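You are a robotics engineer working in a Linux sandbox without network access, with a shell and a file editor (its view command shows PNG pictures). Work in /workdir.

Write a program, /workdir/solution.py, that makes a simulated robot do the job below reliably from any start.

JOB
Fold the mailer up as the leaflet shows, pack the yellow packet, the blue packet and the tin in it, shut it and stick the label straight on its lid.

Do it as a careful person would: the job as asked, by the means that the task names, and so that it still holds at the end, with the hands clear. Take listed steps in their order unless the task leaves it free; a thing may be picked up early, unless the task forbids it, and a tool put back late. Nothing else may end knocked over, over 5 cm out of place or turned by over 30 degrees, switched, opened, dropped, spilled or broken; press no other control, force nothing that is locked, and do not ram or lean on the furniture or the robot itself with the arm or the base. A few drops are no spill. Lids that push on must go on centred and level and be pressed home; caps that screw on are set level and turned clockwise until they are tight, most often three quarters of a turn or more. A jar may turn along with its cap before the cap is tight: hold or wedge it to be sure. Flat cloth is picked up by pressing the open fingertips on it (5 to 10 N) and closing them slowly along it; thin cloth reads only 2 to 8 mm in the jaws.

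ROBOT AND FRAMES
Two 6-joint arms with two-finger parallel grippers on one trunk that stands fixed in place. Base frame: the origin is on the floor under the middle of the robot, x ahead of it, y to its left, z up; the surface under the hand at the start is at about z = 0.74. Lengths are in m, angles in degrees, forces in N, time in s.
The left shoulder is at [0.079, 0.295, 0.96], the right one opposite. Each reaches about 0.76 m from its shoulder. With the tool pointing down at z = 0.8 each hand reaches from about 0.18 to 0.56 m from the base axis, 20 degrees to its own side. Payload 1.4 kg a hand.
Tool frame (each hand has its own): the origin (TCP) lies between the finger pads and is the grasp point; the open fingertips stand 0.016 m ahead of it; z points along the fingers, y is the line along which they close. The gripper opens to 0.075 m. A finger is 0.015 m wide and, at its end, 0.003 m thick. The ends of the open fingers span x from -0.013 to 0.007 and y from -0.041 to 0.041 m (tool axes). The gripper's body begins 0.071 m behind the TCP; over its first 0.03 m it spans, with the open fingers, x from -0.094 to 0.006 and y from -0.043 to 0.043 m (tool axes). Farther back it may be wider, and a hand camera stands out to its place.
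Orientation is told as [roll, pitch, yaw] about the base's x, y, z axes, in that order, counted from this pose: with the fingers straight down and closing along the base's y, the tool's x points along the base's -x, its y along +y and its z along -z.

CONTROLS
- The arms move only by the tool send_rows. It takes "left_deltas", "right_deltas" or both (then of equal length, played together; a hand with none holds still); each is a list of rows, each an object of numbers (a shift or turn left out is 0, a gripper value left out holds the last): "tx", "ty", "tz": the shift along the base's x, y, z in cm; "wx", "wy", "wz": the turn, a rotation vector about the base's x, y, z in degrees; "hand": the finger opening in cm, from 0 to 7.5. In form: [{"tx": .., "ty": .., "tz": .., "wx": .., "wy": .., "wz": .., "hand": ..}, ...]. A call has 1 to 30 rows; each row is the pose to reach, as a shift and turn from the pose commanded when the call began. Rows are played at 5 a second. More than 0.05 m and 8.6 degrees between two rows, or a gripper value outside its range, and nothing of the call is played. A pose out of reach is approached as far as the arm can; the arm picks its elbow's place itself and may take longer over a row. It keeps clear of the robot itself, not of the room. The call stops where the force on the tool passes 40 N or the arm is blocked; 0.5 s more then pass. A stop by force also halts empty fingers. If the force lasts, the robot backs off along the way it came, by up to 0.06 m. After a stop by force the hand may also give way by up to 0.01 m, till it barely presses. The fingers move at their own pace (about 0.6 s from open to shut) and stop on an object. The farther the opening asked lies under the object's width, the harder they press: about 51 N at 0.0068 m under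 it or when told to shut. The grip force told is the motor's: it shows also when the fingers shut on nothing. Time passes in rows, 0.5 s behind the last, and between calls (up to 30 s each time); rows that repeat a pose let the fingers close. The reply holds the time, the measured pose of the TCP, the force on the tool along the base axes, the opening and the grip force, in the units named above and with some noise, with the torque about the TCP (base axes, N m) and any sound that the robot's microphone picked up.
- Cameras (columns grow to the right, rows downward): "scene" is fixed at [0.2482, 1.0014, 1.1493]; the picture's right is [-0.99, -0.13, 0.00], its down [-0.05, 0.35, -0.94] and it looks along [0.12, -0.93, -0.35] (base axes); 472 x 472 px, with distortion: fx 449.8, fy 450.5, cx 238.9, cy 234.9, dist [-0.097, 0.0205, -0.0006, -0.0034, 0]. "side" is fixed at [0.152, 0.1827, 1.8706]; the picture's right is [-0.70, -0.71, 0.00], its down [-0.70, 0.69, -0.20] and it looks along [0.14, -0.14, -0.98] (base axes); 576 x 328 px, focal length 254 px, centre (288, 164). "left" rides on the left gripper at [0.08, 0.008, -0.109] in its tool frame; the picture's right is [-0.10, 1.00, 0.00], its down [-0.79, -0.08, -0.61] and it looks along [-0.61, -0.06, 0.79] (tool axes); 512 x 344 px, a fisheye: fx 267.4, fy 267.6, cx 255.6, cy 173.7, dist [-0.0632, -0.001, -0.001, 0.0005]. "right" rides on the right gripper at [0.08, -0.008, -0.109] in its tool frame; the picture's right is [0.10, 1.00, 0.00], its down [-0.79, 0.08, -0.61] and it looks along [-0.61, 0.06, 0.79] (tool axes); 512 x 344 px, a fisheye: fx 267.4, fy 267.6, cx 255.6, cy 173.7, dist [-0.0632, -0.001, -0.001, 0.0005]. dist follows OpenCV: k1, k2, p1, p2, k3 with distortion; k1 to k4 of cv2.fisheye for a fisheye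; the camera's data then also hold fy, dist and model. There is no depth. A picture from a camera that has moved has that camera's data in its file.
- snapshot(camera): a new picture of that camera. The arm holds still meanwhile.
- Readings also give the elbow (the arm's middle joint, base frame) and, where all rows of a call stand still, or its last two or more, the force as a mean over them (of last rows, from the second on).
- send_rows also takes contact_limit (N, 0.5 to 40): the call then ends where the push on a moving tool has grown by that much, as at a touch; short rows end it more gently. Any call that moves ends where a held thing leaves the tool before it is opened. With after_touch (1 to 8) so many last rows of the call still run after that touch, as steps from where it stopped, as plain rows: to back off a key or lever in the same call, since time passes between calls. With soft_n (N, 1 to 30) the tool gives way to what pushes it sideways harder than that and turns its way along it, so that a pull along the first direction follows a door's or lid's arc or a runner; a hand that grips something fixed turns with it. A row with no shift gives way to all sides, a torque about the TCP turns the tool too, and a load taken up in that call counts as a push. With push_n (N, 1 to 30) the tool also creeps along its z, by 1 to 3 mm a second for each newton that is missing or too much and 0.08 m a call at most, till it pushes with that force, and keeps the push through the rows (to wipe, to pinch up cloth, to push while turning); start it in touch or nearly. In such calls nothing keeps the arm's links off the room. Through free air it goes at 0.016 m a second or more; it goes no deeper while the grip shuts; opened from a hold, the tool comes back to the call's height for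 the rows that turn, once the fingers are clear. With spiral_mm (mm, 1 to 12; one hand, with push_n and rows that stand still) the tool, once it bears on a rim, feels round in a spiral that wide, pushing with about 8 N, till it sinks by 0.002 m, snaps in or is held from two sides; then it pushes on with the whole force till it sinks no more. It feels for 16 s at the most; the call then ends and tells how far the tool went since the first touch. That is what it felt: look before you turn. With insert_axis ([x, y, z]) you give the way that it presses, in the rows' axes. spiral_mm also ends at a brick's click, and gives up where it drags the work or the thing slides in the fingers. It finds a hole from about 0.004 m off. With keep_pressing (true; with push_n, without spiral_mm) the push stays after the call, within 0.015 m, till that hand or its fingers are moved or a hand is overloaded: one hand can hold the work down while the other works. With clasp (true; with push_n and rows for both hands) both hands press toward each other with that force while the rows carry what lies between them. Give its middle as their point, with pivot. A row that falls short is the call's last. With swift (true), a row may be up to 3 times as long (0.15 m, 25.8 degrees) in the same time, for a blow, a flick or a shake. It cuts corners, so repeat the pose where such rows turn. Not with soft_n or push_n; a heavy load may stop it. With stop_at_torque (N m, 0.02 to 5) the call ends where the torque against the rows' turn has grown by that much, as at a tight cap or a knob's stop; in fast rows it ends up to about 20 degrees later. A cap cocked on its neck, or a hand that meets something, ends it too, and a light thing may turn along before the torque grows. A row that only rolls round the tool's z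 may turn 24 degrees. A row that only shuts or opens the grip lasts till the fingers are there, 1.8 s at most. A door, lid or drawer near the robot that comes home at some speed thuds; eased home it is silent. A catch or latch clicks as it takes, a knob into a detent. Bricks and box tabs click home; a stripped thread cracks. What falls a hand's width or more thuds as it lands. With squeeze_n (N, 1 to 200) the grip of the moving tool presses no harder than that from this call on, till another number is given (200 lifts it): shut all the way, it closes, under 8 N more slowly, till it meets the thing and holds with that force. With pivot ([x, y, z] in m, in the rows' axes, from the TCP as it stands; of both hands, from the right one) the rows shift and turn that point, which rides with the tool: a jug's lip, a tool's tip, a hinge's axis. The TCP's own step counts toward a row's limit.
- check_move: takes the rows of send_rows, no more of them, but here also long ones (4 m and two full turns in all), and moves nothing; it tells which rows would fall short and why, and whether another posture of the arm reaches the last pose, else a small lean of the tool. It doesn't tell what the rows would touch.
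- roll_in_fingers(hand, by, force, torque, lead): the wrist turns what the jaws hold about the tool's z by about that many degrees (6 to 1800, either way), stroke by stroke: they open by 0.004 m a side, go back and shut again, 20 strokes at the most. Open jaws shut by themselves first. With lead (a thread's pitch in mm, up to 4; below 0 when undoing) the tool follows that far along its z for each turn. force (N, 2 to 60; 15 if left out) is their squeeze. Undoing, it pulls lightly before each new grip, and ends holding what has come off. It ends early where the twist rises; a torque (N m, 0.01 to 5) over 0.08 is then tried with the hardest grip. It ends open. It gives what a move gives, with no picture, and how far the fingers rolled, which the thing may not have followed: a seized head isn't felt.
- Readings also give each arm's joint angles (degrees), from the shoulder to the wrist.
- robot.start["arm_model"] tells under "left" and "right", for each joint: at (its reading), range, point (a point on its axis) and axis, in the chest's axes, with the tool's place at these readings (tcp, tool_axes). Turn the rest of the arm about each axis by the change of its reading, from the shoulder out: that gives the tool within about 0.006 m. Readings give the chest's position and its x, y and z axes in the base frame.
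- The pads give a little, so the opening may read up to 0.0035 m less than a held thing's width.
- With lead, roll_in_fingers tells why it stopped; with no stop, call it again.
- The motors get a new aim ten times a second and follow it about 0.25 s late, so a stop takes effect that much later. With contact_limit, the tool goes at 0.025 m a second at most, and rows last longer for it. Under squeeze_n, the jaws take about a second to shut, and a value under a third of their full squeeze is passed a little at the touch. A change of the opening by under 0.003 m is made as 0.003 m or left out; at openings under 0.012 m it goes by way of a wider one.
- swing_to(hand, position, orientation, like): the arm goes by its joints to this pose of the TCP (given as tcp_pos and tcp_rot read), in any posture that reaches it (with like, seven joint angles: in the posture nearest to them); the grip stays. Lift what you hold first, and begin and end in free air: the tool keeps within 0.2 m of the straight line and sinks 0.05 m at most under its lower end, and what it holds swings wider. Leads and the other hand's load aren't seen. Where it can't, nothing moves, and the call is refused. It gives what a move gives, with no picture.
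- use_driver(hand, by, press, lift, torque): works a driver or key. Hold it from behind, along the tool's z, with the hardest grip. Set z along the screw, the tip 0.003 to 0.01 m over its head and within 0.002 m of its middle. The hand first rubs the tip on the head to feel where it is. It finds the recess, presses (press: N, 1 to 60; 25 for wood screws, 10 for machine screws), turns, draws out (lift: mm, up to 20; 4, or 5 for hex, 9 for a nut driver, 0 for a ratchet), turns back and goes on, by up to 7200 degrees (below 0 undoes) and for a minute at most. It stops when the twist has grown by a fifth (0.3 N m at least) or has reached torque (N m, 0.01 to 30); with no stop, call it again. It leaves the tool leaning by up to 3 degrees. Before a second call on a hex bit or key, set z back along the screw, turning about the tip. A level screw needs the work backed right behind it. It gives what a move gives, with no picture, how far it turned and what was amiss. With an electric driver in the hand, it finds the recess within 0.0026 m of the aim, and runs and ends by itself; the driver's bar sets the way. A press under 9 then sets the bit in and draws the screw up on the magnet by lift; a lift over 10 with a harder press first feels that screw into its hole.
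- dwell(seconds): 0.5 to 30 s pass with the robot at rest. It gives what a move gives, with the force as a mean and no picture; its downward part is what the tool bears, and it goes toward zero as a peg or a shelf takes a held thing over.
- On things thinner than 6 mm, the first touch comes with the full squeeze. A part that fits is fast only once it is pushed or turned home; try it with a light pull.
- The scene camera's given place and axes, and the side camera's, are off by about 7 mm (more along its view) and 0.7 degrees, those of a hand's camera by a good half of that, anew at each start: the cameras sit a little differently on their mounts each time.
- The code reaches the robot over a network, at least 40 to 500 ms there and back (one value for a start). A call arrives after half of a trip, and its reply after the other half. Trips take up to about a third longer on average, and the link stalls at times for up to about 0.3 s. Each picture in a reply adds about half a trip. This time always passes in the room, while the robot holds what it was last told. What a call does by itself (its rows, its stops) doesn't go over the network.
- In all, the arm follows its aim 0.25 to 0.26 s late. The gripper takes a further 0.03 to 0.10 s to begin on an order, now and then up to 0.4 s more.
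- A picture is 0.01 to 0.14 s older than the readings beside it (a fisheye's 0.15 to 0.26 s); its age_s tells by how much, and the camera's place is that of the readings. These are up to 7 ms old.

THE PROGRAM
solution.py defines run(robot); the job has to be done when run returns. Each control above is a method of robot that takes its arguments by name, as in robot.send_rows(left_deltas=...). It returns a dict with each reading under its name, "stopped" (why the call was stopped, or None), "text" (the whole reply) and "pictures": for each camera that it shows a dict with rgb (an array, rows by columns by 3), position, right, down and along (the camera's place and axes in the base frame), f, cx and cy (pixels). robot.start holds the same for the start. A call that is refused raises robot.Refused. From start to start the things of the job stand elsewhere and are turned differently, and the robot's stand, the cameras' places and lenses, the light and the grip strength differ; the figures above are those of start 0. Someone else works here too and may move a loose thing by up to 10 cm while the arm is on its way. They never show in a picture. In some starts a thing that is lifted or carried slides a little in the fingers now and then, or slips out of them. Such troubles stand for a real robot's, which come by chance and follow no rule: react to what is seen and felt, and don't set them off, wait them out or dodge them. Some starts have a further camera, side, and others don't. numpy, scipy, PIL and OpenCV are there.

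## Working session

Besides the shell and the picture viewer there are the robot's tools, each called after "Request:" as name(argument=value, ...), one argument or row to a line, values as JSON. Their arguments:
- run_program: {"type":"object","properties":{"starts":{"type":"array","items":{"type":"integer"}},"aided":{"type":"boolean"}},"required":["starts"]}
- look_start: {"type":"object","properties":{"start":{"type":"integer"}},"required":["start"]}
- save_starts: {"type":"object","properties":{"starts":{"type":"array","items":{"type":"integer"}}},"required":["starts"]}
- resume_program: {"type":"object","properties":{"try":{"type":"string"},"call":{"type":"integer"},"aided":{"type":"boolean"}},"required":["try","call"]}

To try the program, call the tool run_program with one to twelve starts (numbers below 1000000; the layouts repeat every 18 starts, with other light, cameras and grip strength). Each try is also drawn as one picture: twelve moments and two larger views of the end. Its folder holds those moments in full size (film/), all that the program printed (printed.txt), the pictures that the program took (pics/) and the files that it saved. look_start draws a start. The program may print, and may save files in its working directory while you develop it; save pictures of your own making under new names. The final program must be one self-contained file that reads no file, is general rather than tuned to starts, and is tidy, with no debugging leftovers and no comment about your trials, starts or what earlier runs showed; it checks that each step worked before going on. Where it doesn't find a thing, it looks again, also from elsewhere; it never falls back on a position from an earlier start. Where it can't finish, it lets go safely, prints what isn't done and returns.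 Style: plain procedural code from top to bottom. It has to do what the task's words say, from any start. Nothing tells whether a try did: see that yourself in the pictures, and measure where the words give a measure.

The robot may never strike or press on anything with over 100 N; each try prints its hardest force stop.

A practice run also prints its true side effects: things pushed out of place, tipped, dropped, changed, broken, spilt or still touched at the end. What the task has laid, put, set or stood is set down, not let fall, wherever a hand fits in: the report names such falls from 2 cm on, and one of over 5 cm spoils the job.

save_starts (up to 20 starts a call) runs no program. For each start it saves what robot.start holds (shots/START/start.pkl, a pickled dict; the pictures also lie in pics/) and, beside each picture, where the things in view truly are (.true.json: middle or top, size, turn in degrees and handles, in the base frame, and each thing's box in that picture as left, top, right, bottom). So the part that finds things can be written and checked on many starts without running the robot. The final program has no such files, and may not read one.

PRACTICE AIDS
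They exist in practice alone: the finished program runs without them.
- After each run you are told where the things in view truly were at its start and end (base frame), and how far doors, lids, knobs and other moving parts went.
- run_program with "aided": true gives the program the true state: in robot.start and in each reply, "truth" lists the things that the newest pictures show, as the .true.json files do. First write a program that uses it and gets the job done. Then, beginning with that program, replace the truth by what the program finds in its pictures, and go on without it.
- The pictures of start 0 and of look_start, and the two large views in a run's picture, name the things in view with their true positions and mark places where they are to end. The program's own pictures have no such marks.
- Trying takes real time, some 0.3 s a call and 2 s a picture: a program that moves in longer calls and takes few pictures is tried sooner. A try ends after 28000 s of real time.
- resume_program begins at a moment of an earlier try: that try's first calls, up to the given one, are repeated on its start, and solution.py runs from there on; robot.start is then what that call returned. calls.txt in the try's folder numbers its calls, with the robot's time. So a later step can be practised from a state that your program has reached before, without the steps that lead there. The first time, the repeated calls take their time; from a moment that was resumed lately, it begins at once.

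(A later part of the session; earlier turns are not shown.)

```bash
cd /workdir; cat src/b_blank.py src/c_model.py
```

```text
# ---------------------------------------------------------------- the flat blank

CARD = 0.0027
HALF_OUTLINE = [
    (10, -126), (87.3, -126), (87.3, -124), (113, -123), (137.5, -108), (137.5, -55.5), (164, -55.5), (164, -52),
    (170.5, -51), (241.5, -48), (241.5, -37), (244, -36), (244, -19), (241.5, -18), (241.5, 18), (244, 19), (244, 36),
    (241.5, 37), (241.5, 48), (170.5, 51), (164, 52), (164, 55.5), (137.5, 55.5), (137.5, 108), (113, 123), (87.3, 124),
    (82, 128), (95, 133), (110, 141), (125, 153), (138, 166), (143.5, 175), (143.5, 202), (80, 224), (79.3, 231),
    (75, 232), (75, 278), (72, 287), (65, 294.5), (55, 297.5)]
OUTLINE = np.array(HALF_OUTLINE + [(-x, y) for x, y in HALF_OUTLINE[::-1]]) / 1000


def plane(middle, reach, cell, height=0.0):
    """A square grid of points at a height over the table."""
    steps = np.arange(-reach, reach, cell)
    return np.stack(np.meshgrid(middle[0] + steps, middle[1] + steps, [TABLE + height], indexing="ij"), -1)[:, :, 0]


def match(evidence, grid, patches, yaws):
    """The place where a pattern of weighted polygons suits the evidence on the grid best, and how well (1 at most)."""
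    cell = grid[1, 0, 0] - grid[0, 0, 0]
    half, best = int(np.linalg.norm(patches[0][0], axis=1).max() / cell) + 1, (None, -np.inf)
    for yaw in yaws:
        pattern = np.zeros((2 * half + 1,) * 2, np.float32)
        for outline, weight in patches:
            corners = outline @ turn(UP, yaw)[:2, :2].T / cell + half
            cv2.fillPoly(pattern, [np.round(corners[:, ::-1] * 16).astype(np.int32)], weight, shift=4)
        scores = cv2.matchTemplate(evidence.astype(np.float32), pattern, cv2.TM_CCORR) / abs(pattern).sum()
        i, j = np.unravel_index(scores.argmax(), scores.shape)
        if scores[i, j] > best[1]:
            best = on_table(*grid[i + half, j + half, :2], yaw), scores[i, j]
    return best


def along_edges(polygon, spacing):
    """Points along an anticlockwise polygon, with the direction of the edge at each."""
    points, directions = [], []
    for a, b in zip(polygon, np.roll(polygon, -1, 0)):
        count = int(np.linalg.norm(b - a) / spacing)
        points += [a + (b - a) * (i + 0.5) / count for i in range(count)]
        directions += [unit(b - a)] * count
    return np.array(points), np.array(directions)


def search_blank(views):
    """The flat blank's rough pose, and how well the pictures agree with it."""
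    grid, evidence = plane((0.45, 0.03), 0.62, 0.005), 0
    for view in views:
        pixels = project(view, grid)
        lit = sample(view["light"], pixels) > 0.5 * np.percentile(view["light"], 70)
        evidence = evidence + np.clip((sample(view["pink"], pixels) - 0.17) * 12, -1, 1) * lit
    surround = (OUTLINE - (0, 0.05)) * 1.14 + (0, 0.05)
    return match(np.clip(evidence, -1, 1), grid, [(surround, -0.7), (OUTLINE, 1)], range(0, 360, 4))


def pink_edges(view, pixels, normals, reach):
    """How far along each normal the picture turns from pink to plain, and whether it does."""
    steps = np.arange(-reach - 3, reach + 3.1, 0.5)
    probe = pixels[:, None] + normals[:, None] * steps[:, None]
    pink, light = sample(view["pink"], probe, np.nan), sample(view["light"], probe)
    drop = np.nan_to_num(pink[:, 4:-8] - pink[:, 8:-4])
    drop *= (light[:, 12:] > 0.7 * light[:, :-12]) & (pink[:, :-12] > 0.2) & (pink[:, 12:] < 0.17) & (light[:, :-12] > 35)
    rows, j = np.arange(len(drop)), np.clip(drop.argmax(1), 1, drop.shape[1] - 2)
    before, peak, after = drop[rows, j - 1], drop[rows, j], drop[rows, j + 1]
    fine = np.clip(0.5 * (before - after) / np.minimum(before - 2 * peak + after, -1e-6), -1, 1)
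    return steps[6:-6][j] + 0.5 * fine, peak > 0.08


def image_normals(view, points, tangents, outward, T=None):
    pixels = project(view, points, T)
    t = project(view, points + tangents * 1e-3, T) - pixels
    normals = t[:, ::-1] * [1, -1] / (np.linalg.norm(t, axis=1, keepdims=True) + 1e-9)
    flip = ((project(view, points + outward * 1e-3, T) - pixels) * normals).sum(1) < 0
    normals[flip] *= -1
    return pixels, normals


def fit_blank(view, blank):
    """The camera's pose in the blank's frame from the outline, with its weight matrix; None if it does not fit."""
    points, tangents = along_edges(OUTLINE, 0.004)
    keep = (abs(points[:, 0]) > 0.011) | (points[:, 1] > 0)
    points = np.c_[points, np.full(len(points), CARD / 2)][keep]
    tangents = np.c_[tangents, np.zeros(len(tangents))][keep]
    T = inv(blank) @ view["pose"]
    for reach in (24, 16, 10, 6, 4, 3):
        pixels, normals = image_normals(view, points, tangents, np.cross(tangents, UP), T)
        offsets, good = pink_edges(view, pixels, normals, reach)
        if good.sum() < 100:
            return None
        target = (pixels + normals * offsets[:, None])[good]

        def misfit(x):
            errors = ((project(view, points[good], T @ nudge(x)) - target) * normals[good]).sum(1)
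            return np.r_[errors, x[3:] * 50]

        fit = least_squares(misfit, np.zeros(6), loss="soft_l1", f_scale=reach / 6, x_scale=0.01, max_nfev=8)
        T = T @ nudge(fit.x)
    if np.median(abs(fit.fun)) > 0.55:
        return None
    spread = np.linalg.inv(fit.jac.T @ fit.jac) * 1.0 ** 2 + np.diag([0.002] * 3 + [0.0006] * 3) ** 2
    return T, np.linalg.cholesky(np.linalg.inv(spread)).T


# ---------------------------------------------------------------- calibration of the arms on the blank

def solve_calibration(shots, blanks):
    """Joint offsets, camera mounts and the blank's poses that explain all shots; returns the last shot's misfit."""
    prior = np.tile(np.r_[np.radians([1.5, 1.5, 1.5, 3, 2, 3]), np.radians([0.4] * 3), [0.004] * 3], 2)

    def misfit(x):
        errors = [x[:24] / prior]
        for hand, q, T, weight, index in shots:
            arm = x[12 * HANDS.index(hand):][:12]
            D = inv(on_table(*x[24 + 3 * index:][:3]) @ T) @ camera_pose(hand, q, arm[:6], arm[6:])
            errors.append(weight @ np.r_[cv2.Rodrigues(D[:3, :3])[0].ravel(), D[:3, 3]])
        return np.concatenate(errors)

    start = np.concatenate([np.r_[S["offset"][h], S["mount"][h]] for h in HANDS] + [flat(b) for b in blanks])
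    scale = np.r_[prior, [0.01, 0.01, 1] * len(blanks)]
    fit = least_squares(misfit, start, x_scale=scale, max_nfev=8)
    return fit.x, np.linalg.norm(fit.fun[-6:])


def keep_calibration(x, blanks):
    for i, hand in enumerate(HANDS):
        S["aim"][hand] = fk(hand, ik(hand, S["aim"][hand])[0] - S["offset"][hand] + x[12 * i:12 * i + 6])
        S["offset"][hand], S["mount"][hand] = x[12 * i:12 * i + 6], x[12 * i + 6:12 * i + 12]
    blanks[:] = [on_table(*b) for b in x[24:].reshape(-1, 3)]
    S["box"] = blanks[-1]


def parked(hand):
    return pose(axes((0.25, 0, -1), (-1, 0, 0)), (0.3, -0.42 * SIDE[hand], 0.98))


def calibration_poses(hand, count):
    """Varied, reachable poses in free air from which the hand's camera sees the blank."""
    rng = np.random.default_rng(1)
    middle = apply(S["box"], (0, 0.05, 0))
    out = unit((middle - shoulder(hand)) * [1, 1, 0])
    found = []
    for _ in range(1500):
        z = turn(UP, rng.uniform(-100, 100)) @ out * np.tan(np.radians(rng.uniform(0, 50))) - UP
        R = axes(z, turn(UP, rng.uniform(-105, 105)) @ -out)
        sight = R @ unit((-0.4, 0, 0.9))
        if sight[2] > -0.6:
            continue
        camera = middle + sight * rng.uniform(0.22, 0.3) / sight[2] + np.r_[rng.uniform(-0.04, 0.04, 2), 0]
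        T = pose(R, camera - R @ (0.08, 0, -0.109))
        q, margin = ik(hand, T)
        lowest = apply(T, [(0, 0.04, 0.016), (0, -0.04, 0.016), (-0.094, 0, -0.06), (0.1, 0, -0.11)])
        if margin > 12 and lowest[:, 2].min() > TABLE + 0.11 and 0.22 < lowest[:, 0].min() and lowest[:, 0].max() < 0.57:
            if (lowest[:, 1] * SIDE[hand]).max() < 0.2:
                found.append((q, T))
    if len(found) < count:
        raise Failed("no place to look at the blank from")
    joints = np.array([q for q, _ in found]) * [2, 1.5, 1, 1, 1, 0.7]
    chosen = [int(np.linalg.norm(joints - joints.mean(0), axis=1).argmin())]
    while len(chosen) < count:
        chosen.append(int(np.linalg.norm(joints[:, None] - joints[chosen], axis=2).min(1).argmax()))
    order = chosen[:1]
    while len(order) < count:
        order.append(min(set(chosen) - set(order), key=lambda i: abs(joints[i] - joints[order[-1]]).max()))
    return [found[i][1] for i in order]


def glide_path(hand, T):
    """Through free air, by the joints, never lower than the lower end."""
    floor = min(S["aim"][hand][2, 3], T[2, 3])
    return [shifted(P, UP * max(0, floor - P[2, 3])) for P in joint_path(hand, S["aim"][hand], T)]


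def glide(hand, T, grip=None):
    go(hand, glide_path(hand, T), grip, rest=4)


def calibrate():
    """Find the blank, and learn from pictures of it how far each arm's readings are off."""
    move({h: joint_path(h, S["aim"][h], parked(h)) for h in HANDS}, {h: OPEN for h in HANDS})
    S["box"], share = search_blank([look("scene"), look("left"), look("right")])
    if share < 0.3:
        S["box"] = on_table(0.42, 0, -90)
    shots, blanks = [], []
    for hand in HANDS:
        for T in calibration_poses(hand, 8):
            glide(hand, T)
            view = look(hand)
            guess = S["box"]
            fit = fit_blank(view, guess) if any(s[0] == hand for s in shots) else None
            if fit is None:
                guess = search_blank([view])[0]
                fit = fit_blank(view, guess)
            if fit is None:
                print("#DBG no fit")
                continue
            blanks += [] if blanks else [guess]
            x, misfit = solve_calibration(shots + [(hand, view["joints"], *fit, len(blanks) - 1)], blanks)
            if misfit > 7:  # the blank has been moved
                blanks.append(on_table(*flat(view["pose"] @ inv(fit[0]))))
                x, misfit = solve_calibration(shots + [(hand, view["joints"], *fit, len(blanks) - 1)], blanks)
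            shots.append((hand, view["joints"], *fit, len(blanks) - 1))
            keep_calibration(x, blanks)
        glide(hand, parked(hand))
        if sum(s[0] == hand for s in shots) < 5:
            raise Failed("the blank was not seen well enough")


# ---------------------------------------------------------------- the mailer's panels

def both_ways(half):
    return half + [(-x, y) for x, y in half[::-1]]


def mailer_panels():
    """name: (parent, hinge's distance from the middle, way out from the hinge, outline), in mm on the flat blank."""
    panels = {
        "base": (None, 0, (0, 0), both_ways([(90.7, -54), (90.7, 54)])),
        "front": ("base", 54, (0, -1), both_ways([(10, -126), (87.3, -126), (87.3, -54)])),
        "back": ("base", 54, (0, 1), both_ways([(87.3, 54), (87.3, 127)])),
        "lid": ("back", 127, (0, 1), both_ways([(79.3, 127), (79.3, 231.6)])),
        "tuck": ("lid", 231.6, (0, 1), both_ways([(75, 231.6), (75, 278), (72, 287), (65, 294.5), (55, 297.5)]))}
    ear = [(87.3, 56), (137.5, 56), (137.5, 108), (113, 123), (87.3, 124)]
    sided = {
        "front ear": ("front", 87.3, [(x, -y) for x, y in ear[::-1]]),
        "back ear": ("back", 87.3, ear),
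        "wing": ("lid", 79.3, [(79.3, 128), (95, 133), (110, 141), (125, 153), (138, 166), (143.5, 175), (143.5, 202), (79.3, 224)]),
        "outer": ("base", 90.7, [(90.7, -55.5), (164, -55.5), (164, 55.5), (90.7, 55.5)]),
        "top": ("outer", 164, [(164, -52), (170.5, -51), (170.5, 51), (164, 52)]),
        "inner": ("top", 170.5, [(170.5, -51), (241.5, -48), (241.5, -37), (244, -36), (244, -19), (241.5, -18), (241.5, 18),
                                 (244, 19), (244, 36), (241.5, 37), (241.5, 48), (170.5, 51)])}
    for hand, sg in SIDE.items():
        for name, (parent, hinge, outline) in sided.items():
            parent = parent if parent in panels else f"{hand} {parent}"
            panels[f"{hand} {name}"] = (parent, hinge, (sg, 0), [(sg * x, y) for x, y in outline[::sg]])
    return panels


PANELS = mailer_panels()


def folded(angles):
    """For each panel, the pose that takes it from the flat blank to where these hinge angles put it."""
    frames = {None: np.eye(4)}
    for name, (parent, hinge, out, _) in PANELS.items():
        R = turn((out[1], -out[0], 0), angles.get(name, 0))
        point = np.array([out[0] * hinge / 1000, out[1] * hinge / 1000, CARD / 2])
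        frames[name] = frames[parent] @ pose(R, point - R @ point)
    return frames
```

```bash
cd /workdir; cat src/c_see.py
```

```text
# ---------------------------------------------------------------- seeing the mailer

def dense(outline):
    corners = np.c_[outline, np.zeros(len(outline))] / 1000
    return np.vstack([np.linspace(a, b, int(np.linalg.norm(b - a) / 0.006) + 1, endpoint=False) for a, b in zip(corners, np.roll(corners, -1, 0))])


LOOPS = [dense(panel[3]) for panel in PANELS.values()]
RIM = np.vstack(LOOPS)
RIM_STEP = np.vstack([np.roll(loop, -1, 0) - loop for loop in LOOPS])
RIM_PANEL = np.concatenate([np.full(len(loop), i) for i, loop in enumerate(LOOPS)])
HINGES = list(PANELS)[1:]


def panel_frames(state):
    """The panels' poses for a state: the mailer's x, y and yaw, then its hinges' angles."""
    frames = folded(dict(zip(HINGES, state[3:])))
    return on_table(*state[:3]) @ np.array([frames[name] for name in PANELS])


def placed(frames, panels, points):
    return np.einsum("nij,nj->ni", frames[panels, :3, :3], points) + frames[panels, :3, 3]


def silhouette(view, frames, T):
    """Where the mailer would show, and the rims of the panels' faces that are turned to the camera."""
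    inner = ((T[:3, 3] - frames[:, :3, 3]) * frames[:, :3, 2]).sum(1) > CARD / 2
    rim = RIM + np.outer(inner[RIM_PANEL], UP * CARD)
    pixels = project(view, placed(frames, RIM_PANEL, rim), T)
    mask = np.zeros(view["light"].shape, np.uint8)
    for i in range(len(LOOPS)):
        cv2.fillPoly(mask, [np.round(pixels[RIM_PANEL == i] * 16).astype(np.int32)], 1, shift=4)
    return mask, rim


def weigh(view):
    """Adds to a view how much each pixel speaks for card: not at all where an arm may hide it."""
    hidden = np.zeros(view["light"].shape, np.uint8)
    for hand in set(HANDS) - {view["name"]}:
        for centre, radius in zip(*balls(hand, true_pose(hand))):
            sight = centre - view["pose"][:3, 3]
            if unit(sight) @ view["pose"][:3, 2] > 0.1:
                cv2.circle(hidden, np.round(project(view, centre)).astype(int).tolist(), int(view["f"] * radius / np.linalg.norm(sight)), 1, -1)
    level = np.percentile(view["light"], 70)
    pink = np.clip((view["pink"] - 0.17) * 12, -1, 1)
    view["evidence"] = pink * np.where(pink > 0, view["light"] > 0.2 * level, (view["light"] > 0.55 * level) & (hidden == 0))
    view["hidden"] = hidden * (pink < 0)
    return view


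def coverage(views, state):
    """The area (m2) of card that the state's silhouettes cover, less that of anything else."""
    frames, area = panel_frames(state), 0
    for view in views:
        pixel = max(np.linalg.norm(view["pose"][:3, 3] - frames[0, :3, 3]), 0.15) / view["f"]
        area += view["evidence"][silhouette(view, frames, view["pose"])[0] > 0].sum() * pixel ** 2
    return area


def rough_fit(views, state, spread):
    """Climb to the state with the best coverage."""
    def score(x):
        return coverage(views, x) - 2e-5 * (((x - state) / spread) ** 2).sum()

    best, top = state, score(state)
    for size in (1.5, 0.7, 0.3):
        for _ in range(4):
            before = top
            for step in np.diag(spread * size)[np.r_[True, True, True, spread[3:] > 6]]:
                for x in (best + step, best - step):
                    best, top = max((best, top), (x, score(x)), key=lambda pair: pair[1])
            if top == before:
                break
    return best


def outline_edges(view, frames, T, reach):
    """Points of the silhouette: panel, place on it, normal in the picture and the edge found along it; and how many were in sight."""
    mask, rim = silhouette(view, frames, T)
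    points = rim + RIM_STEP / 2
    pixels = project(view, placed(frames, RIM_PANEL, points), T)
    along = project(view, placed(frames, RIM_PANEL, points + RIM_STEP / 2), T) - pixels
    normals = along[:, ::-1] * [1, -1] / (np.linalg.norm(along, axis=1, keepdims=True) + 1e-9)
    ahead, behind = (sum(sample(mask, pixels + normals * d * sg, 1) for d in (1.6, 5)) for sg in (1, -1))
    normals[behind < ahead] *= -1
    keep = np.flatnonzero((np.minimum(ahead, behind) == 0) & (np.maximum(ahead, behind) > 0) & (sample(view["hidden"], pixels + 3 * normals, 1) == 0))
    offsets, found = pink_edges(view, pixels[keep], normals[keep], reach)
    in_sight = found | (abs(sample(view["evidence"], pixels[keep] + 3 * normals[keep]) * sample(view["evidence"], pixels[keep] - 3 * normals[keep])) > 0.3)
    keep = keep[found]
    return (RIM_PANEL[keep], points[keep], normals[keep], pixels[keep] + normals[keep] * offsets[found, None]), in_sight.sum()


def fine_fit(views, state, expected, spread):
    """Fit state and cameras to the pink edges. Gives the state, its uncertainty and the share of the outline that agrees."""
    loose = [[0.012] * 3 + [0.008] * 3 if v["name"] == "scene" else [0.003] * 3 + [0.001] * 3 for v in views]
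    scale, count = np.r_[spread, np.ravel(loose)], len(state)
    x = np.r_[state - expected, np.zeros(6 * len(views))] / scale

    def unpack(x):
        values = x * scale
        return panel_frames(expected + values[:count]), [v["pose"] @ nudge(n) for v, n in zip(views, values[count:].reshape(-1, 6))]

    def misfit(x):
        frames, poses = unpack(x)
        return np.concatenate([((project(v, placed(frames, panels, points), T) - target) * normals).sum(1)
                               for v, T, (panels, points, normals, target) in zip(views, poses, edges)])

    for reach in (20, 14, 9, 6, 4, 3):
        frames, poses = unpack(x)
        edges, in_sight = zip(*(outline_edges(v, frames, T, reach) for v, T in zip(views, poses)))
        errors = misfit(x)
        slopes = np.stack([(misfit(x + step) - errors) / 1e-3 for step in np.eye(len(x)) * 1e-3], 1)
        step = np.zeros(len(x))
        for _ in range(6):
            weights = 0.25 / (1 + ((errors + slopes @ step) / (reach / 4)) ** 2) ** 1.5
            stiffness = (slopes.T * weights) @ slopes + np.eye(len(x))
            step = -np.linalg.solve(stiffness, (slopes.T * weights) @ errors + x)
        x = x + step
    doubt = np.sqrt(np.diag(np.linalg.inv(stiffness))) * scale
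    return expected + (x * scale)[:count], doubt[:count], (abs(errors + slopes @ step) < 1.5).sum() / (sum(in_sight) + 10)


def state_of(place, angles):
    return np.r_[place, [angles[name] for name in HINGES]]


def fit_mailer(views, place, angles, unsure):
    expected = state_of(place, angles)
    spread = state_of((0.02, 0.02, 8), {name: 15 if name in unsure else 3 for name in HINGES})
    fit = fine_fit(views, expected, expected, spread)
    if fit[2] < 0.85:
        fit = max(fit, fine_fit(views, rough_fit(views, expected, spread), expected, spread), key=lambda f: f[2])
    return fit


def mailer_views():
    return [weigh(look(name)) for name in ("left", "right", "scene")]


def is_sound(fit):
    return fit[2] > 0.55 and fit[1][:2].max() < 0.003


def keep_fit(fit, unsure):
    if is_sound(fit):
        S["box"] = on_table(*fit[0][:3])
        S["angles"].update({name: fit[0][3 + HINGES.index(name)] for name in unsure})
    return is_sound(fit)


def locate(*unsure):
    """Take the mailer's place, and the angles of the hinges named, from new pictures."""
    views = mailer_views()
    fit = fit_mailer(views, flat(S["box"]), S["angles"], unsure)
    seen(views, unsure, *fit)  #DBG
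    return keep_fit(fit, unsure)


def expect(angles):
    """Locate the mailer after a step that should have turned hinges to about these angles, but may not have."""
    views, before = mailer_views(), dict(S["angles"])
    S["angles"].update(angles)
    fit = fit_mailer(views, flat(S["box"]), S["angles"], angles)
    if not is_sound(fit) or coverage(views, state_of(fit[0][:3], before)) > coverage(views, state_of(fit[0][:3], S["angles"])) + 0.001:
        unchanged = fit_mailer(views, flat(S["box"]), before, angles)
        print("#DBG unchanged?", fit[2], unchanged[2])
        fit = unchanged if is_sound(unchanged) else fit
    seen(views, tuple(angles), *fit)  #DBG
    keep_fit(fit, angles)


def find_mailer(*unsure):
    """Locate the mailer while no hand holds it; if it is not where it was, search around, then also from higher up."""
    for _ in range(3):
        views = mailer_views()
        fit = fit_mailer(views, flat(S["box"]), S["angles"], unsure)
        if not is_sound(fit) or fit[2] < 0.62:
            shifts = np.arange(-0.12, 0.13, 0.04)
            places = [flat(S["box"]) + change for change in product(shifts, shifts, (-30, -15, 0, 15, 30))]
            place = max(places, key=lambda place: coverage(views, state_of(place, S["angles"])))
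            fit = max(fit, fit_mailer(views, place, S["angles"], unsure), key=lambda f: f[2])
            print("#DBG wide search")
        seen(views, unsure, *fit)  #DBG
        if keep_fit(fit, unsure):
            return
        for hand in HANDS:
            higher = shifted(S["aim"][hand], UP * 0.05)
            if can_reach(hand, higher):
                go(hand, higher, rest=4)
    raise Failed("the mailer is not to be seen")


# ---------------------------------------------------------------- seeing the goods and the label

GOOD = np.array([116.0, 46, 16])
HUES = {"yellow packet": 70, "blue packet": 223, "tin": 25}
LABEL_HEIGHT = 0.075


def colour_mask(view, name, points):
    """Which of the points show the good's colour."""
    red, green, blue = view["tint"].transpose(2, 0, 1)
    coloured = (abs(wrap(np.degrees(np.arctan2(green - blue, red - green)) - HUES[name])) < 13) & (np.hypot(green - blue, red - green) > 0.24)
    return (sample(coloured.astype(np.float32), project(view, points)) > 0.5).astype(np.uint8)


def find_good(view, name):
    """The good's place, if the picture shows all of it lying flat."""
    cell = 0.0015
    grid = plane((0.5, 0.3), 0.45, cell, GOOD[2] / 2000)
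    mask = colour_mask(view, name, grid)
    mask = cv2.morphologyEx(cv2.morphologyEx(mask, cv2.MORPH_CLOSE, np.ones((5, 5))), cv2.MORPH_OPEN, np.ones((2, 2)))
    for contour in cv2.findContours(mask, cv2.RETR_EXTERNAL, cv2.CHAIN_APPROX_SIMPLE)[0]:
        corners = grid[0, 0, :2] + (cv2.boxPoints(cv2.minAreaRect(contour))[:, ::-1] - 0.5) * cell
        short, long = sorted([corners[1] - corners[0], corners[2] - corners[1]], key=np.linalg.norm)
        place = on_table(*corners.mean(0), np.degrees(np.arctan2(long[1], long[0])))
        sight = apply(inv(place), view["pose"][:3, 3])
        extra = np.linalg.norm([long, short], axis=1) * 1000 - GOOD[:2] - GOOD[2] * abs(sight[:2] / sight[2])
        if -10 < extra.min() and extra.max() < 7:
            return place
    return None


def note_goods(view):
    """Update the places of the unpacked goods that the picture shows. Gives their names."""
    places = {name: find_good(view, name) for name in HUES if name not in S["packed"]}
    places = {name: place for name, place in places.items() if place is not None}
    for name, place in places.items(): dbg_place(name, place)  #DBG
    S["goods"].update(places)
    return set(places)


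def rectangle(x, near, far):
    return np.array([(-x, near), (x, near), (x, far), (-x, far)]) / 1000


def find_label(view):
    """The label's place on its feeder, if the picture shows it."""
    patches = [(rectangle(58, -19, 95), -1), (rectangle(30, -19, 45), 2)]
    middle, reach, cell, yaws = (0.42, -0.3), 0.42, 0.004, np.arange(0, 360, 6)
    for _ in range(2):
        grid = plane(middle, reach, cell, LABEL_HEIGHT)
        level = 0.6 * np.percentile(view["light"], 70)
        above_fingers = view["light"][:int(view["cy"])]
        evidence = np.clip(3 * np.log((sample(above_fingers, project(view, grid), level) + 1) / level), -1, 1)
        place, share = match(evidence, grid, patches, yaws)
        middle, reach, cell, yaws = place[:2, 3], 0.13, 0.0008, flat(place)[2] + np.arange(-7, 7.1, 0.5)
    return shifted(place, UP * LABEL_HEIGHT) if share > 0.75 else None


def fit_label(view, place):
    """The label's exact place from its three edges on the dark feeder; None if they are not there."""
    points, tangents = along_edges(rectangle(30, -45, 45), 0.003)
    points, tangents = (np.c_[v, np.zeros(len(v))][points[:, 1] > -0.017] for v in (points, tangents))
    for reach in (30, 15, 6, 3):
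        camera = inv(place) @ view["pose"]
        pixels, normals = image_normals(view, points, tangents, np.cross(tangents, UP), camera)
        steps = np.arange(-reach - 2, reach + 2.1, 0.25)
        light = sample(view["light"], pixels[:, None] + normals[:, None] * steps[:, None])
        drop = light[:, :-16] - light[:, 16:]
        good = drop.max(1) > 0.5 * np.percentile(light, 90)
        target = pixels + normals * steps[8:-8][drop.argmax(1), None]

        def misfit(x):
            errors = ((project(view, points, inv(nudge(x)) @ camera) - target) * normals).sum(1)
            return np.r_[errors[good], x[[0, 1, 5]] * 300]

        fit = least_squares(misfit, np.zeros(6), loss="cauchy", f_scale=reach / 3, x_scale=0.01)
        place = place @ nudge(fit.x)
    print("#DBG fit_label", (abs(fit.fun[:-3]) < 1.2).sum() / len(points), apply(inv(S["feeder"]), place[:3, 3]) * 1000)
    if (abs(fit.fun[:-3]) < 1.2).sum() < 0.85 * len(points):
        return None
    return pose(turn(UP, flat(place)[2]), place[:3, 3])


def find_stuck_label(view):
    """The label's x, y and yaw on the shut lid, if the picture shows it there."""
    grid = plane(S["box"][:2, 3], 0.12, 0.001, LABEL_HEIGHT)
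    plain = np.clip((0.17 - sample(view["pink"], project(view, grid), 1)) * 12, -1, 1)
    place, share = match(plain, grid, [(rectangle(44, -45, 45), -1), (rectangle(30, -45, 45), 1)], flat(S["box"])[2] + np.arange(-20, 20.1, 1))
    print("#DBG stuck", share, flat(inv(S["box"]) @ place))
    return flat(inv(S["box"]) @ place) if share > 0.6 else None
```

```bash
cd /workdir; cat src/c_table.py
```

```text
# ---------------------------------------------------------------- fingertip work in the mailer's frame (mm)

TIP = np.array([0, 0, 16.0])


def at(point, R, tip=TIP):
    return S["box"] @ tool(point, R, tip)


def pushing(x, y, z):
    return S["box"][:3, :3] @ np.array([x, y, z], float)


def use_tip(hand, tip=TIP):
    S["tip"][hand] = np.array(tip) / 1000


def tip_place(hand):
    return apply(inv(S["box"]) @ true_pose(hand), S["tip"][hand]) * 1000


def is_resisted(hand):
    """Whether something bears the hand's push; in free air the soft arm runs ahead of its aim."""
    ahead = apply(true_pose(hand), S["tip"][hand]) - apply(S["aim"][hand], S["tip"][hand])
    print("#DBG ahead %.1f" % (ahead @ unit(S["push"][hand]) * 1000))
    return ahead @ unit(S["push"][hand]) < 0.0085


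def travel(hand, T, grip=None, **options):
    go(hand, joint_path(hand, S["aim"][hand], T), grip, **options)


def backed(T, distance):
    return shifted(T, -T[:3, 2] * distance / 1000)


def draw_back(hand, distance):
    """Along the tool's own axis."""
    go(hand, [S["aim"][hand], backed(S["aim"][hand], distance)], rest=0)


def overlook(hand, point, far):
    """A picture of a point from as nearly above as the hand's camera gets."""
    for tilt in range(-12, 60, 4):
        R = lean(radial(hand, point)[1], tilt)
        T = pose(R, point - R @ (nominal_mount(hand)[:3, 3] + far * unit((-0.33, 0, 1))))
        if can_reach(hand, T, 12):
            glide(hand, T, OPEN)
            break
    return look(hand)


# ---------------------------------------------------------------- handling the goods

GOOD_RIM = dense(np.array([(1, 1), (-1, 1), (-1, -1), (1, -1)]) * GOOD[:2] / 2)


def search_goods(names):
    missing = set(names)
    near = [S["goods"][name][:2, 3] for name in names if name in S["goods"]]
    for x, y in near + [(0.45, 0.33), (0.6, 0.35), (0.45, 0.48), (0.32, 0.35), (0.52, 0.2), (0.68, 0.28), (0.62, 0.48), (0.38, 0.18)]:
        missing -= note_goods(overlook("left", np.array([x, y, TABLE]), 0.32))
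        if not missing:
            return
    raise Failed("not found: " + ", ".join(sorted(missing)))


def search_label():
    near = [S["feeder"][:2, 3]] if S["feeder"][2, 3] else []
    for x, y in near + [(0.42, -0.33), (0.3, -0.33), (0.53, -0.33), (0.42, -0.2), (0.42, -0.46), (0.6, -0.42), (0.56, -0.2)]:
        place = find_label(overlook("right", np.array([x, y, TABLE + LABEL_HEIGHT]), 0.28))
        if place is not None:
            S["feeder"] = place
            dbg_place("label", place)  #DBG
            return
    raise Failed("the label was not found")


def good_grasp(place, tilt):
    """The left tool astride a good that lies at this place, tilted along its length."""
    return place @ tool((0, 0, 3.5 + 6 * sind(tilt)), lean(0, tilt))


def can_grasp(place, tilt):
    grasp = good_grasp(place, tilt)
    return all(can_reach("left", T, 10) for T in (grasp, shifted(grasp, UP * 0.04), backed(grasp, 100)))


def way_to_grasp(place, tilts=(18, 22, 26)):
    """The first tilt at which a good can be taken, with its place turned to suit; None if there is none."""
    ways = ((tilt, place @ pose(turn(UP, flip))) for tilt in tilts for flip in (0, 180))
    return next((way for way in ways if can_grasp(way[1], way[0])), None)


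def room_beside(name):
    """How far (mm) the other goods lie from where this one is grasped."""
    rims = [apply(inv(S["goods"][name]) @ place, GOOD_RIM) for other, place in S["goods"].items() if other != name]
    return min([32] + [from_block(rim, 0, (0.03, 0.023, 1)).min() * 1000 for rim in rims])


def hook_good(place, lengthwise):
    """With the shut fingers, draw a good nearer by one end, or else lengthwise out from beside another."""
    ends = apply(place, [(0.035, 0, 0), (-0.035, 0, 0)])
    if lengthwise:
        end = max(ends, key=lambda point: np.linalg.norm(point[:2] - (0.46, 0.36)))
        out = unit(end - place[:3, 3])
    else:
        end = min(ends, key=lambda point: radial("left", point)[0])
        out = unit((end - shoulder("left")) * (1, 1, 0))
    behind = end + out * (min(0.023 / max(abs(out @ place[:3, 1]), 0.01), 0.023 if lengthwise else 0.035) + 0.012)
    hooks = [tool((behind + UP * 0.011) * 1000, lean(radial("left", behind)[1], tilt, -90)) for tilt in ((20, 35, 50) if lengthwise else (50, 35))]
    hook = next((T for T in hooks if can_reach("left", T, 3) and can_reach("left", shifted(T, -out * 0.085), 3)), None)
    if hook is None:
        raise Failed("a thing to be packed lies out of reach")
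    glide("left", shifted(hook, UP * 0.03 - out * 0.03), 0)
    go("left", shifted(hook, UP * 0.012), step=0.015, rest=0)
    go("left", [hook] if lengthwise else [hook, (hook, -2.5 * UP)], step=0.003)
    drawn = shifted(hook, -out * 0.085)
    go("left", [(drawn, S["push"]["left"]), drawn, shifted(drawn, UP * 0.04)], step=0.008)


def holds_good():
    return abs(width("left") - 45) < 5


def pick_good(names):
    """Take up the first of these goods that is easy to get at. Gives its name and the tool's tilt."""
    use_tip("left")
    misses = 0
    for _ in range(14):
        ways = {name: way_to_grasp(S["goods"][name], (18, 22, 26, 10, 30, 2, -8)) for name in names}
        name = min(names, key=lambda name: (ways[name] is None, -min(room_beside(name), 20)))
        if ways[name] is None or room_beside(name) < 10:
            print("#DBG hook", name, room_beside(name))
            hook_good(S["goods"][name], ways[name] is not None)
            search_goods(names)
            continue
        tilt, place = ways[name]
        glide("left", backed(good_grasp(place, tilt), 100), OPEN)
        if name not in note_goods(look("left")):
            search_goods([name])
            continue
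        seen_at = min(S["goods"][name], S["goods"][name] @ pose(turn(UP, 180)), key=lambda T: gap(T, place)[1])
        if gap(seen_at, place)[0] > 0.012 or gap(seen_at, place)[1] > 8 or room_beside(name) < 10:
            continue
        opening = 43 + room_beside(name)
        grasp = good_grasp(seen_at @ pose(p=(0, (0, 0, 1, -1)[misses % 4] * (opening - 43) / 4000, 0)), tilt)
        go("left", shifted(grasp, UP * 0.03), opening, rest=0)
        go("left", grasp, step=0.004)
        if true_pose("left")[2, 3] < grasp[2, 3] + 0.009:
            go("left", grasp, 0, squeeze_n=25)
        sh("left", "picked")  #DBG
        if holds_good():
            go("left", shifted(grasp, UP * 0.035), step=0.012)
        if holds_good():
            return name, tilt
        misses += 1
        go("left", [(S["aim"]["left"], np.zeros(3), opening), shifted(grasp, UP * 0.035), backed(grasp, 100)])
        search_goods([name])
    raise Failed(f"the {name} could not be picked up")


def set_down(T):
    go("left", shifted(T, UP * 0.01), step=0.015, rest=0)
    go("left", [T, (T, -3 * UP)], step=0.003)
    sh("left", "set")  #DBG
    go("left", T, 54)


def out_of_the_way(place, reach=0.3):
    rim = apply(place, GOOD_RIM)[:, :2]
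    return min(np.linalg.norm(rim - middle, axis=1).min() for middle in (S["work"], (0.41, 0.14))) > reach


def parking_place(name, tilt):
    """A free place beside the working area from which the good is easy to take again."""
    others = np.vstack([apply(T, GOOD_RIM) for other, T in S["goods"].items() if other != name])
    places = [on_table(x, y, yaw) for x in np.arange(S["edge"] + 0.04, 0.6, 0.02) for y in np.arange(0.54, 0.2, -0.02) for yaw in range(-45, 106, 15)]
    places.sort(key=lambda T: np.linalg.norm(T[:2, 3] - (0.3, 0.6)) + 0.0003 * abs(flat(T)[2] - 70))
    for reach, place in product((0.3, 0.285, 0.27), places):
        if out_of_the_way(place, reach) and from_block(apply(inv(place), others), 0, (0.07, 0.05, 1)).min() > 0:
            if can_grasp(place, tilt) and way_to_grasp(place):
                return place
    raise Failed(f"no room to put the {name} aside")


def clear_goods():
    """Put aside what lies where the blank will be turned, and bring nearer what is hard to reach."""
    put = dict.fromkeys(HUES, np.eye(4))
    for _ in range(9):
        names = [name for name, place in S["goods"].items() if gap(place, put[name])[0] > 0.02 and not (out_of_the_way(place) and way_to_grasp(place))]
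        if not names:
            return glide("left", parked("left"), OPEN)
        name, tilt = pick_good(sorted(names, key=lambda name: np.linalg.norm(S["goods"][name][:2, 3] - (0.36, 0.56))))
        place = parking_place(name, tilt)
        above = shifted(good_grasp(place, tilt), UP * 0.035)
        glide("left", above)
        if holds_good():
            set_down(good_grasp(place, tilt))
            go("left", above, rest=0)
            S["goods"][name] = put[name] = place
        search_goods([name])
    raise Failed("the goods could not be put aside")


# ---------------------------------------------------------------- turning the flat blank

# Pairs of opposite edges by which the blank can be clasped: a point on each, and the way into the card from the first.
CLASPS = [((-x, y), (x, y), 0) for x, y in ((137.5, -86), (137.5, 86), (143.5, 188), (241.5, 0), (75, 256))]
CLASPS += [((x, -126), (x, 297.5), 90) for x in (-42, 42, -22, 22)]
CLASPS = [(a + (way,), b + (way + 180,))[::order] for a, b, way in CLASPS for order in (1, -1)]
MIDDLE = pose(p=(0, 0.045, 0))
CLASP_OPENING = 16


def clasp_pose(hand, box, edge, roll, out=0, z=0):
    """One fingertip on the card; the other, a little lower but clear of the table, against its edge."""
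    x, y, way = edge
    inward = box[:3, :3] @ (cosd(way), sind(way), 0)
    along = cross(UP, inward)
    point = apply(box, (x / 1000, y / 1000, 0))
    far, heading = radial(hand, point)
    tilt = np.clip(np.interp(far, (0.38, 0.6), (6, 55)) * (along @ (cosd(heading), sind(heading), 0)), -40, 40)
    R = turn(along, -5.4) @ axes(along * sind(tilt) - UP * cosd(tilt), along * roll)
    pad = (-1, -np.sign(R[:, 1] @ inward) * CLASP_OPENING / 2, 16)
    return tool(point * 1000 - inward * out + UP * (z + 1.2 + 6 * abs(sind(tilt))), R, pad)


def plan_stroke(goal, slipped):
    """How to clasp the blank, not by holds that have slipped, and the places through which it can then be led toward the goal."""
    start, end = flat(S["box"] @ MIDDLE), flat(goal @ MIDDLE)
    end[2] = start[2] + wrap(end[2] - start[2])
    turning = np.r_[end[:2], start[2]]
    way = [*np.linspace(start, turning, int(np.linalg.norm(turning - start) / 0.015) + 1, endpoint=False), *np.linspace(turning, end, int(abs(end - start)[2] / 5) + 2)]
    way = [on_table(*place) @ inv(MIDDLE) for place in way]

    def fits(box, holds, z=0):
        poses = [clasp_pose(hand, box, *hold, 0, z) for hand, hold in zip(HANDS, holds)]
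        return all(can_reach(hand, T, margin) and apply(T, TIP / 1000)[0] > nearest for hand, T in zip(HANDS, poses)) and apart(*poses) > 0.07

    best = (None, [])
    for nearest, margin in product(S["edge"] - np.arange(0.02, 0.12, 0.03), (8, 3)):
        for edges, rolls in product(CLASPS, product((1, -1), repeat=2)):
            holds = list(zip(edges, rolls))
            if holds not in slipped and fits(way[0], holds, 50):
                count = next((i for i, box in enumerate(way) if not fits(box, holds)), len(way))
                best = max(best, (dict(zip(HANDS, holds)), way[:count]), key=lambda plan: len(plan[1]))
        if len(best[1]) >= min(5, len(way)):
            break
    if len(best[1]) < 2:
        if slipped:
            return plan_stroke(goal, slipped[1:])
        raise Failed("the blank cannot be turned from where it lies")
    return best


def find_blank():
    for attempt in range(3):
        if locate():
            return
        if attempt:
            move({hand: glide_path(hand, parked(hand)) for hand in HANDS}, dict.fromkeys(HANDS, OPEN), rest=4)
        S["box"] = search_blank([look("scene"), look("left"), look("right")])[0]
    if not locate():
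        raise Failed("the blank is not to be seen")


def turn_blank():
    """Bring the blank to the working area, with its lid to the left."""
    goal, slipped = on_table(*S["work"], 5) @ inv(MIDDLE), []
    for _ in range(14):
        if gap(S["box"], goal)[0] < 0.022 and gap(S["box"], goal)[1] < 6:
            return
        holds, way = plan_stroke(goal, slipped)
        print("#DBG stroke", np.round(flat(way[0]), 3), np.round(flat(way[-1]), 3), holds)

        def clasped(boxes, out, z, inward=0, down=0):
            return {hand: [(clasp_pose(hand, box, edge, roll, out, z), box[:3, :3] @ (inward * cosd(edge[2]), inward * sind(edge[2]), -down)) for box in boxes]
                    for hand, (edge, roll) in holds.items()}

        for hand in HANDS:
            use_tip(hand)
        move({hand: glide_path(hand, path[0][0]) for hand, path in clasped(way[:1], 8, 50).items()}, dict.fromkeys(HANDS, CLASP_OPENING), rest=4)
        find_blank()
        if gap(S["box"], way[0])[0] > 0.012 or gap(S["box"], way[0])[1] > 5:
            continue
        move(clasped([S["box"]], 8, 8), step=0.02, rest=0)
        move(clasped([S["box"]], 8, 0, 0, 3), step=0.003)
        sh("left", "landed")  #DBG
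        sh("right", "landed")  #DBG
        move(clasped([S["box"]], 0, 0, 2.5, 3), step=0.003)
        sh("left", "clasped")  #DBG
        sh("right", "clasped")  #DBG
        for i in range(1, len(way), 5):
            move(clasped(way[i:i + 5], 0, 0, 2.5, 3), step=0.009, rest=1)
            S["box"] = way[i:i + 5][-1]
            sh("left", "led")  #DBG
            sh("right", "led")  #DBG
            if max(gap(S["aim"][hand], true_pose(hand))[0] for hand in HANDS) > 0.02:
                break
        move(clasped([S["box"]], 4, 0, 0, 1), step=0.004, rest=0)
        move({hand: [shifted(true_pose(hand), UP * z) for z in (0.01, 0.1)] for hand in HANDS}, step=0.02, rest=4)
        find_blank()
        rims = [apply(box, RIM) for box in (way[0], S["box"], way[-1])]
        if np.linalg.norm(rims[2] - rims[1]) > 0.5 * np.linalg.norm(rims[2] - rims[0]):
            print("#DBG slipped")
            slipped.append(list(holds.values()))
    raise Failed("the blank could not be turned")


def choose_work_area():
    """The table reaches at least as near as the things on it; it is free as far as the blank, and for the blank's length."""
    nearest = [apply(place, GOOD_RIM)[:, 0].min() for place in S["goods"].values()]
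    S["edge"] = min(*nearest, S["feeder"][0, 3] - 0.03, S["box"][0, 3] - 0.085, (S["box"] @ MIDDLE)[0, 3] - 0.1, 0.35)
    farthest = max(apply(S["box"], RIM)[:, 0].max(), np.interp(S["edge"], (0.27, 0.31), (0.635, 0.7)))
    S["work"] = np.array([min(farthest, 0.7) - 0.26, np.clip(S["feeder"][1, 3] + 0.37, 0.1, 0.16)])


def set_out():
    search_label()
    glide("right", parked("right"))
    search_goods(HUES)
    choose_work_area()
```

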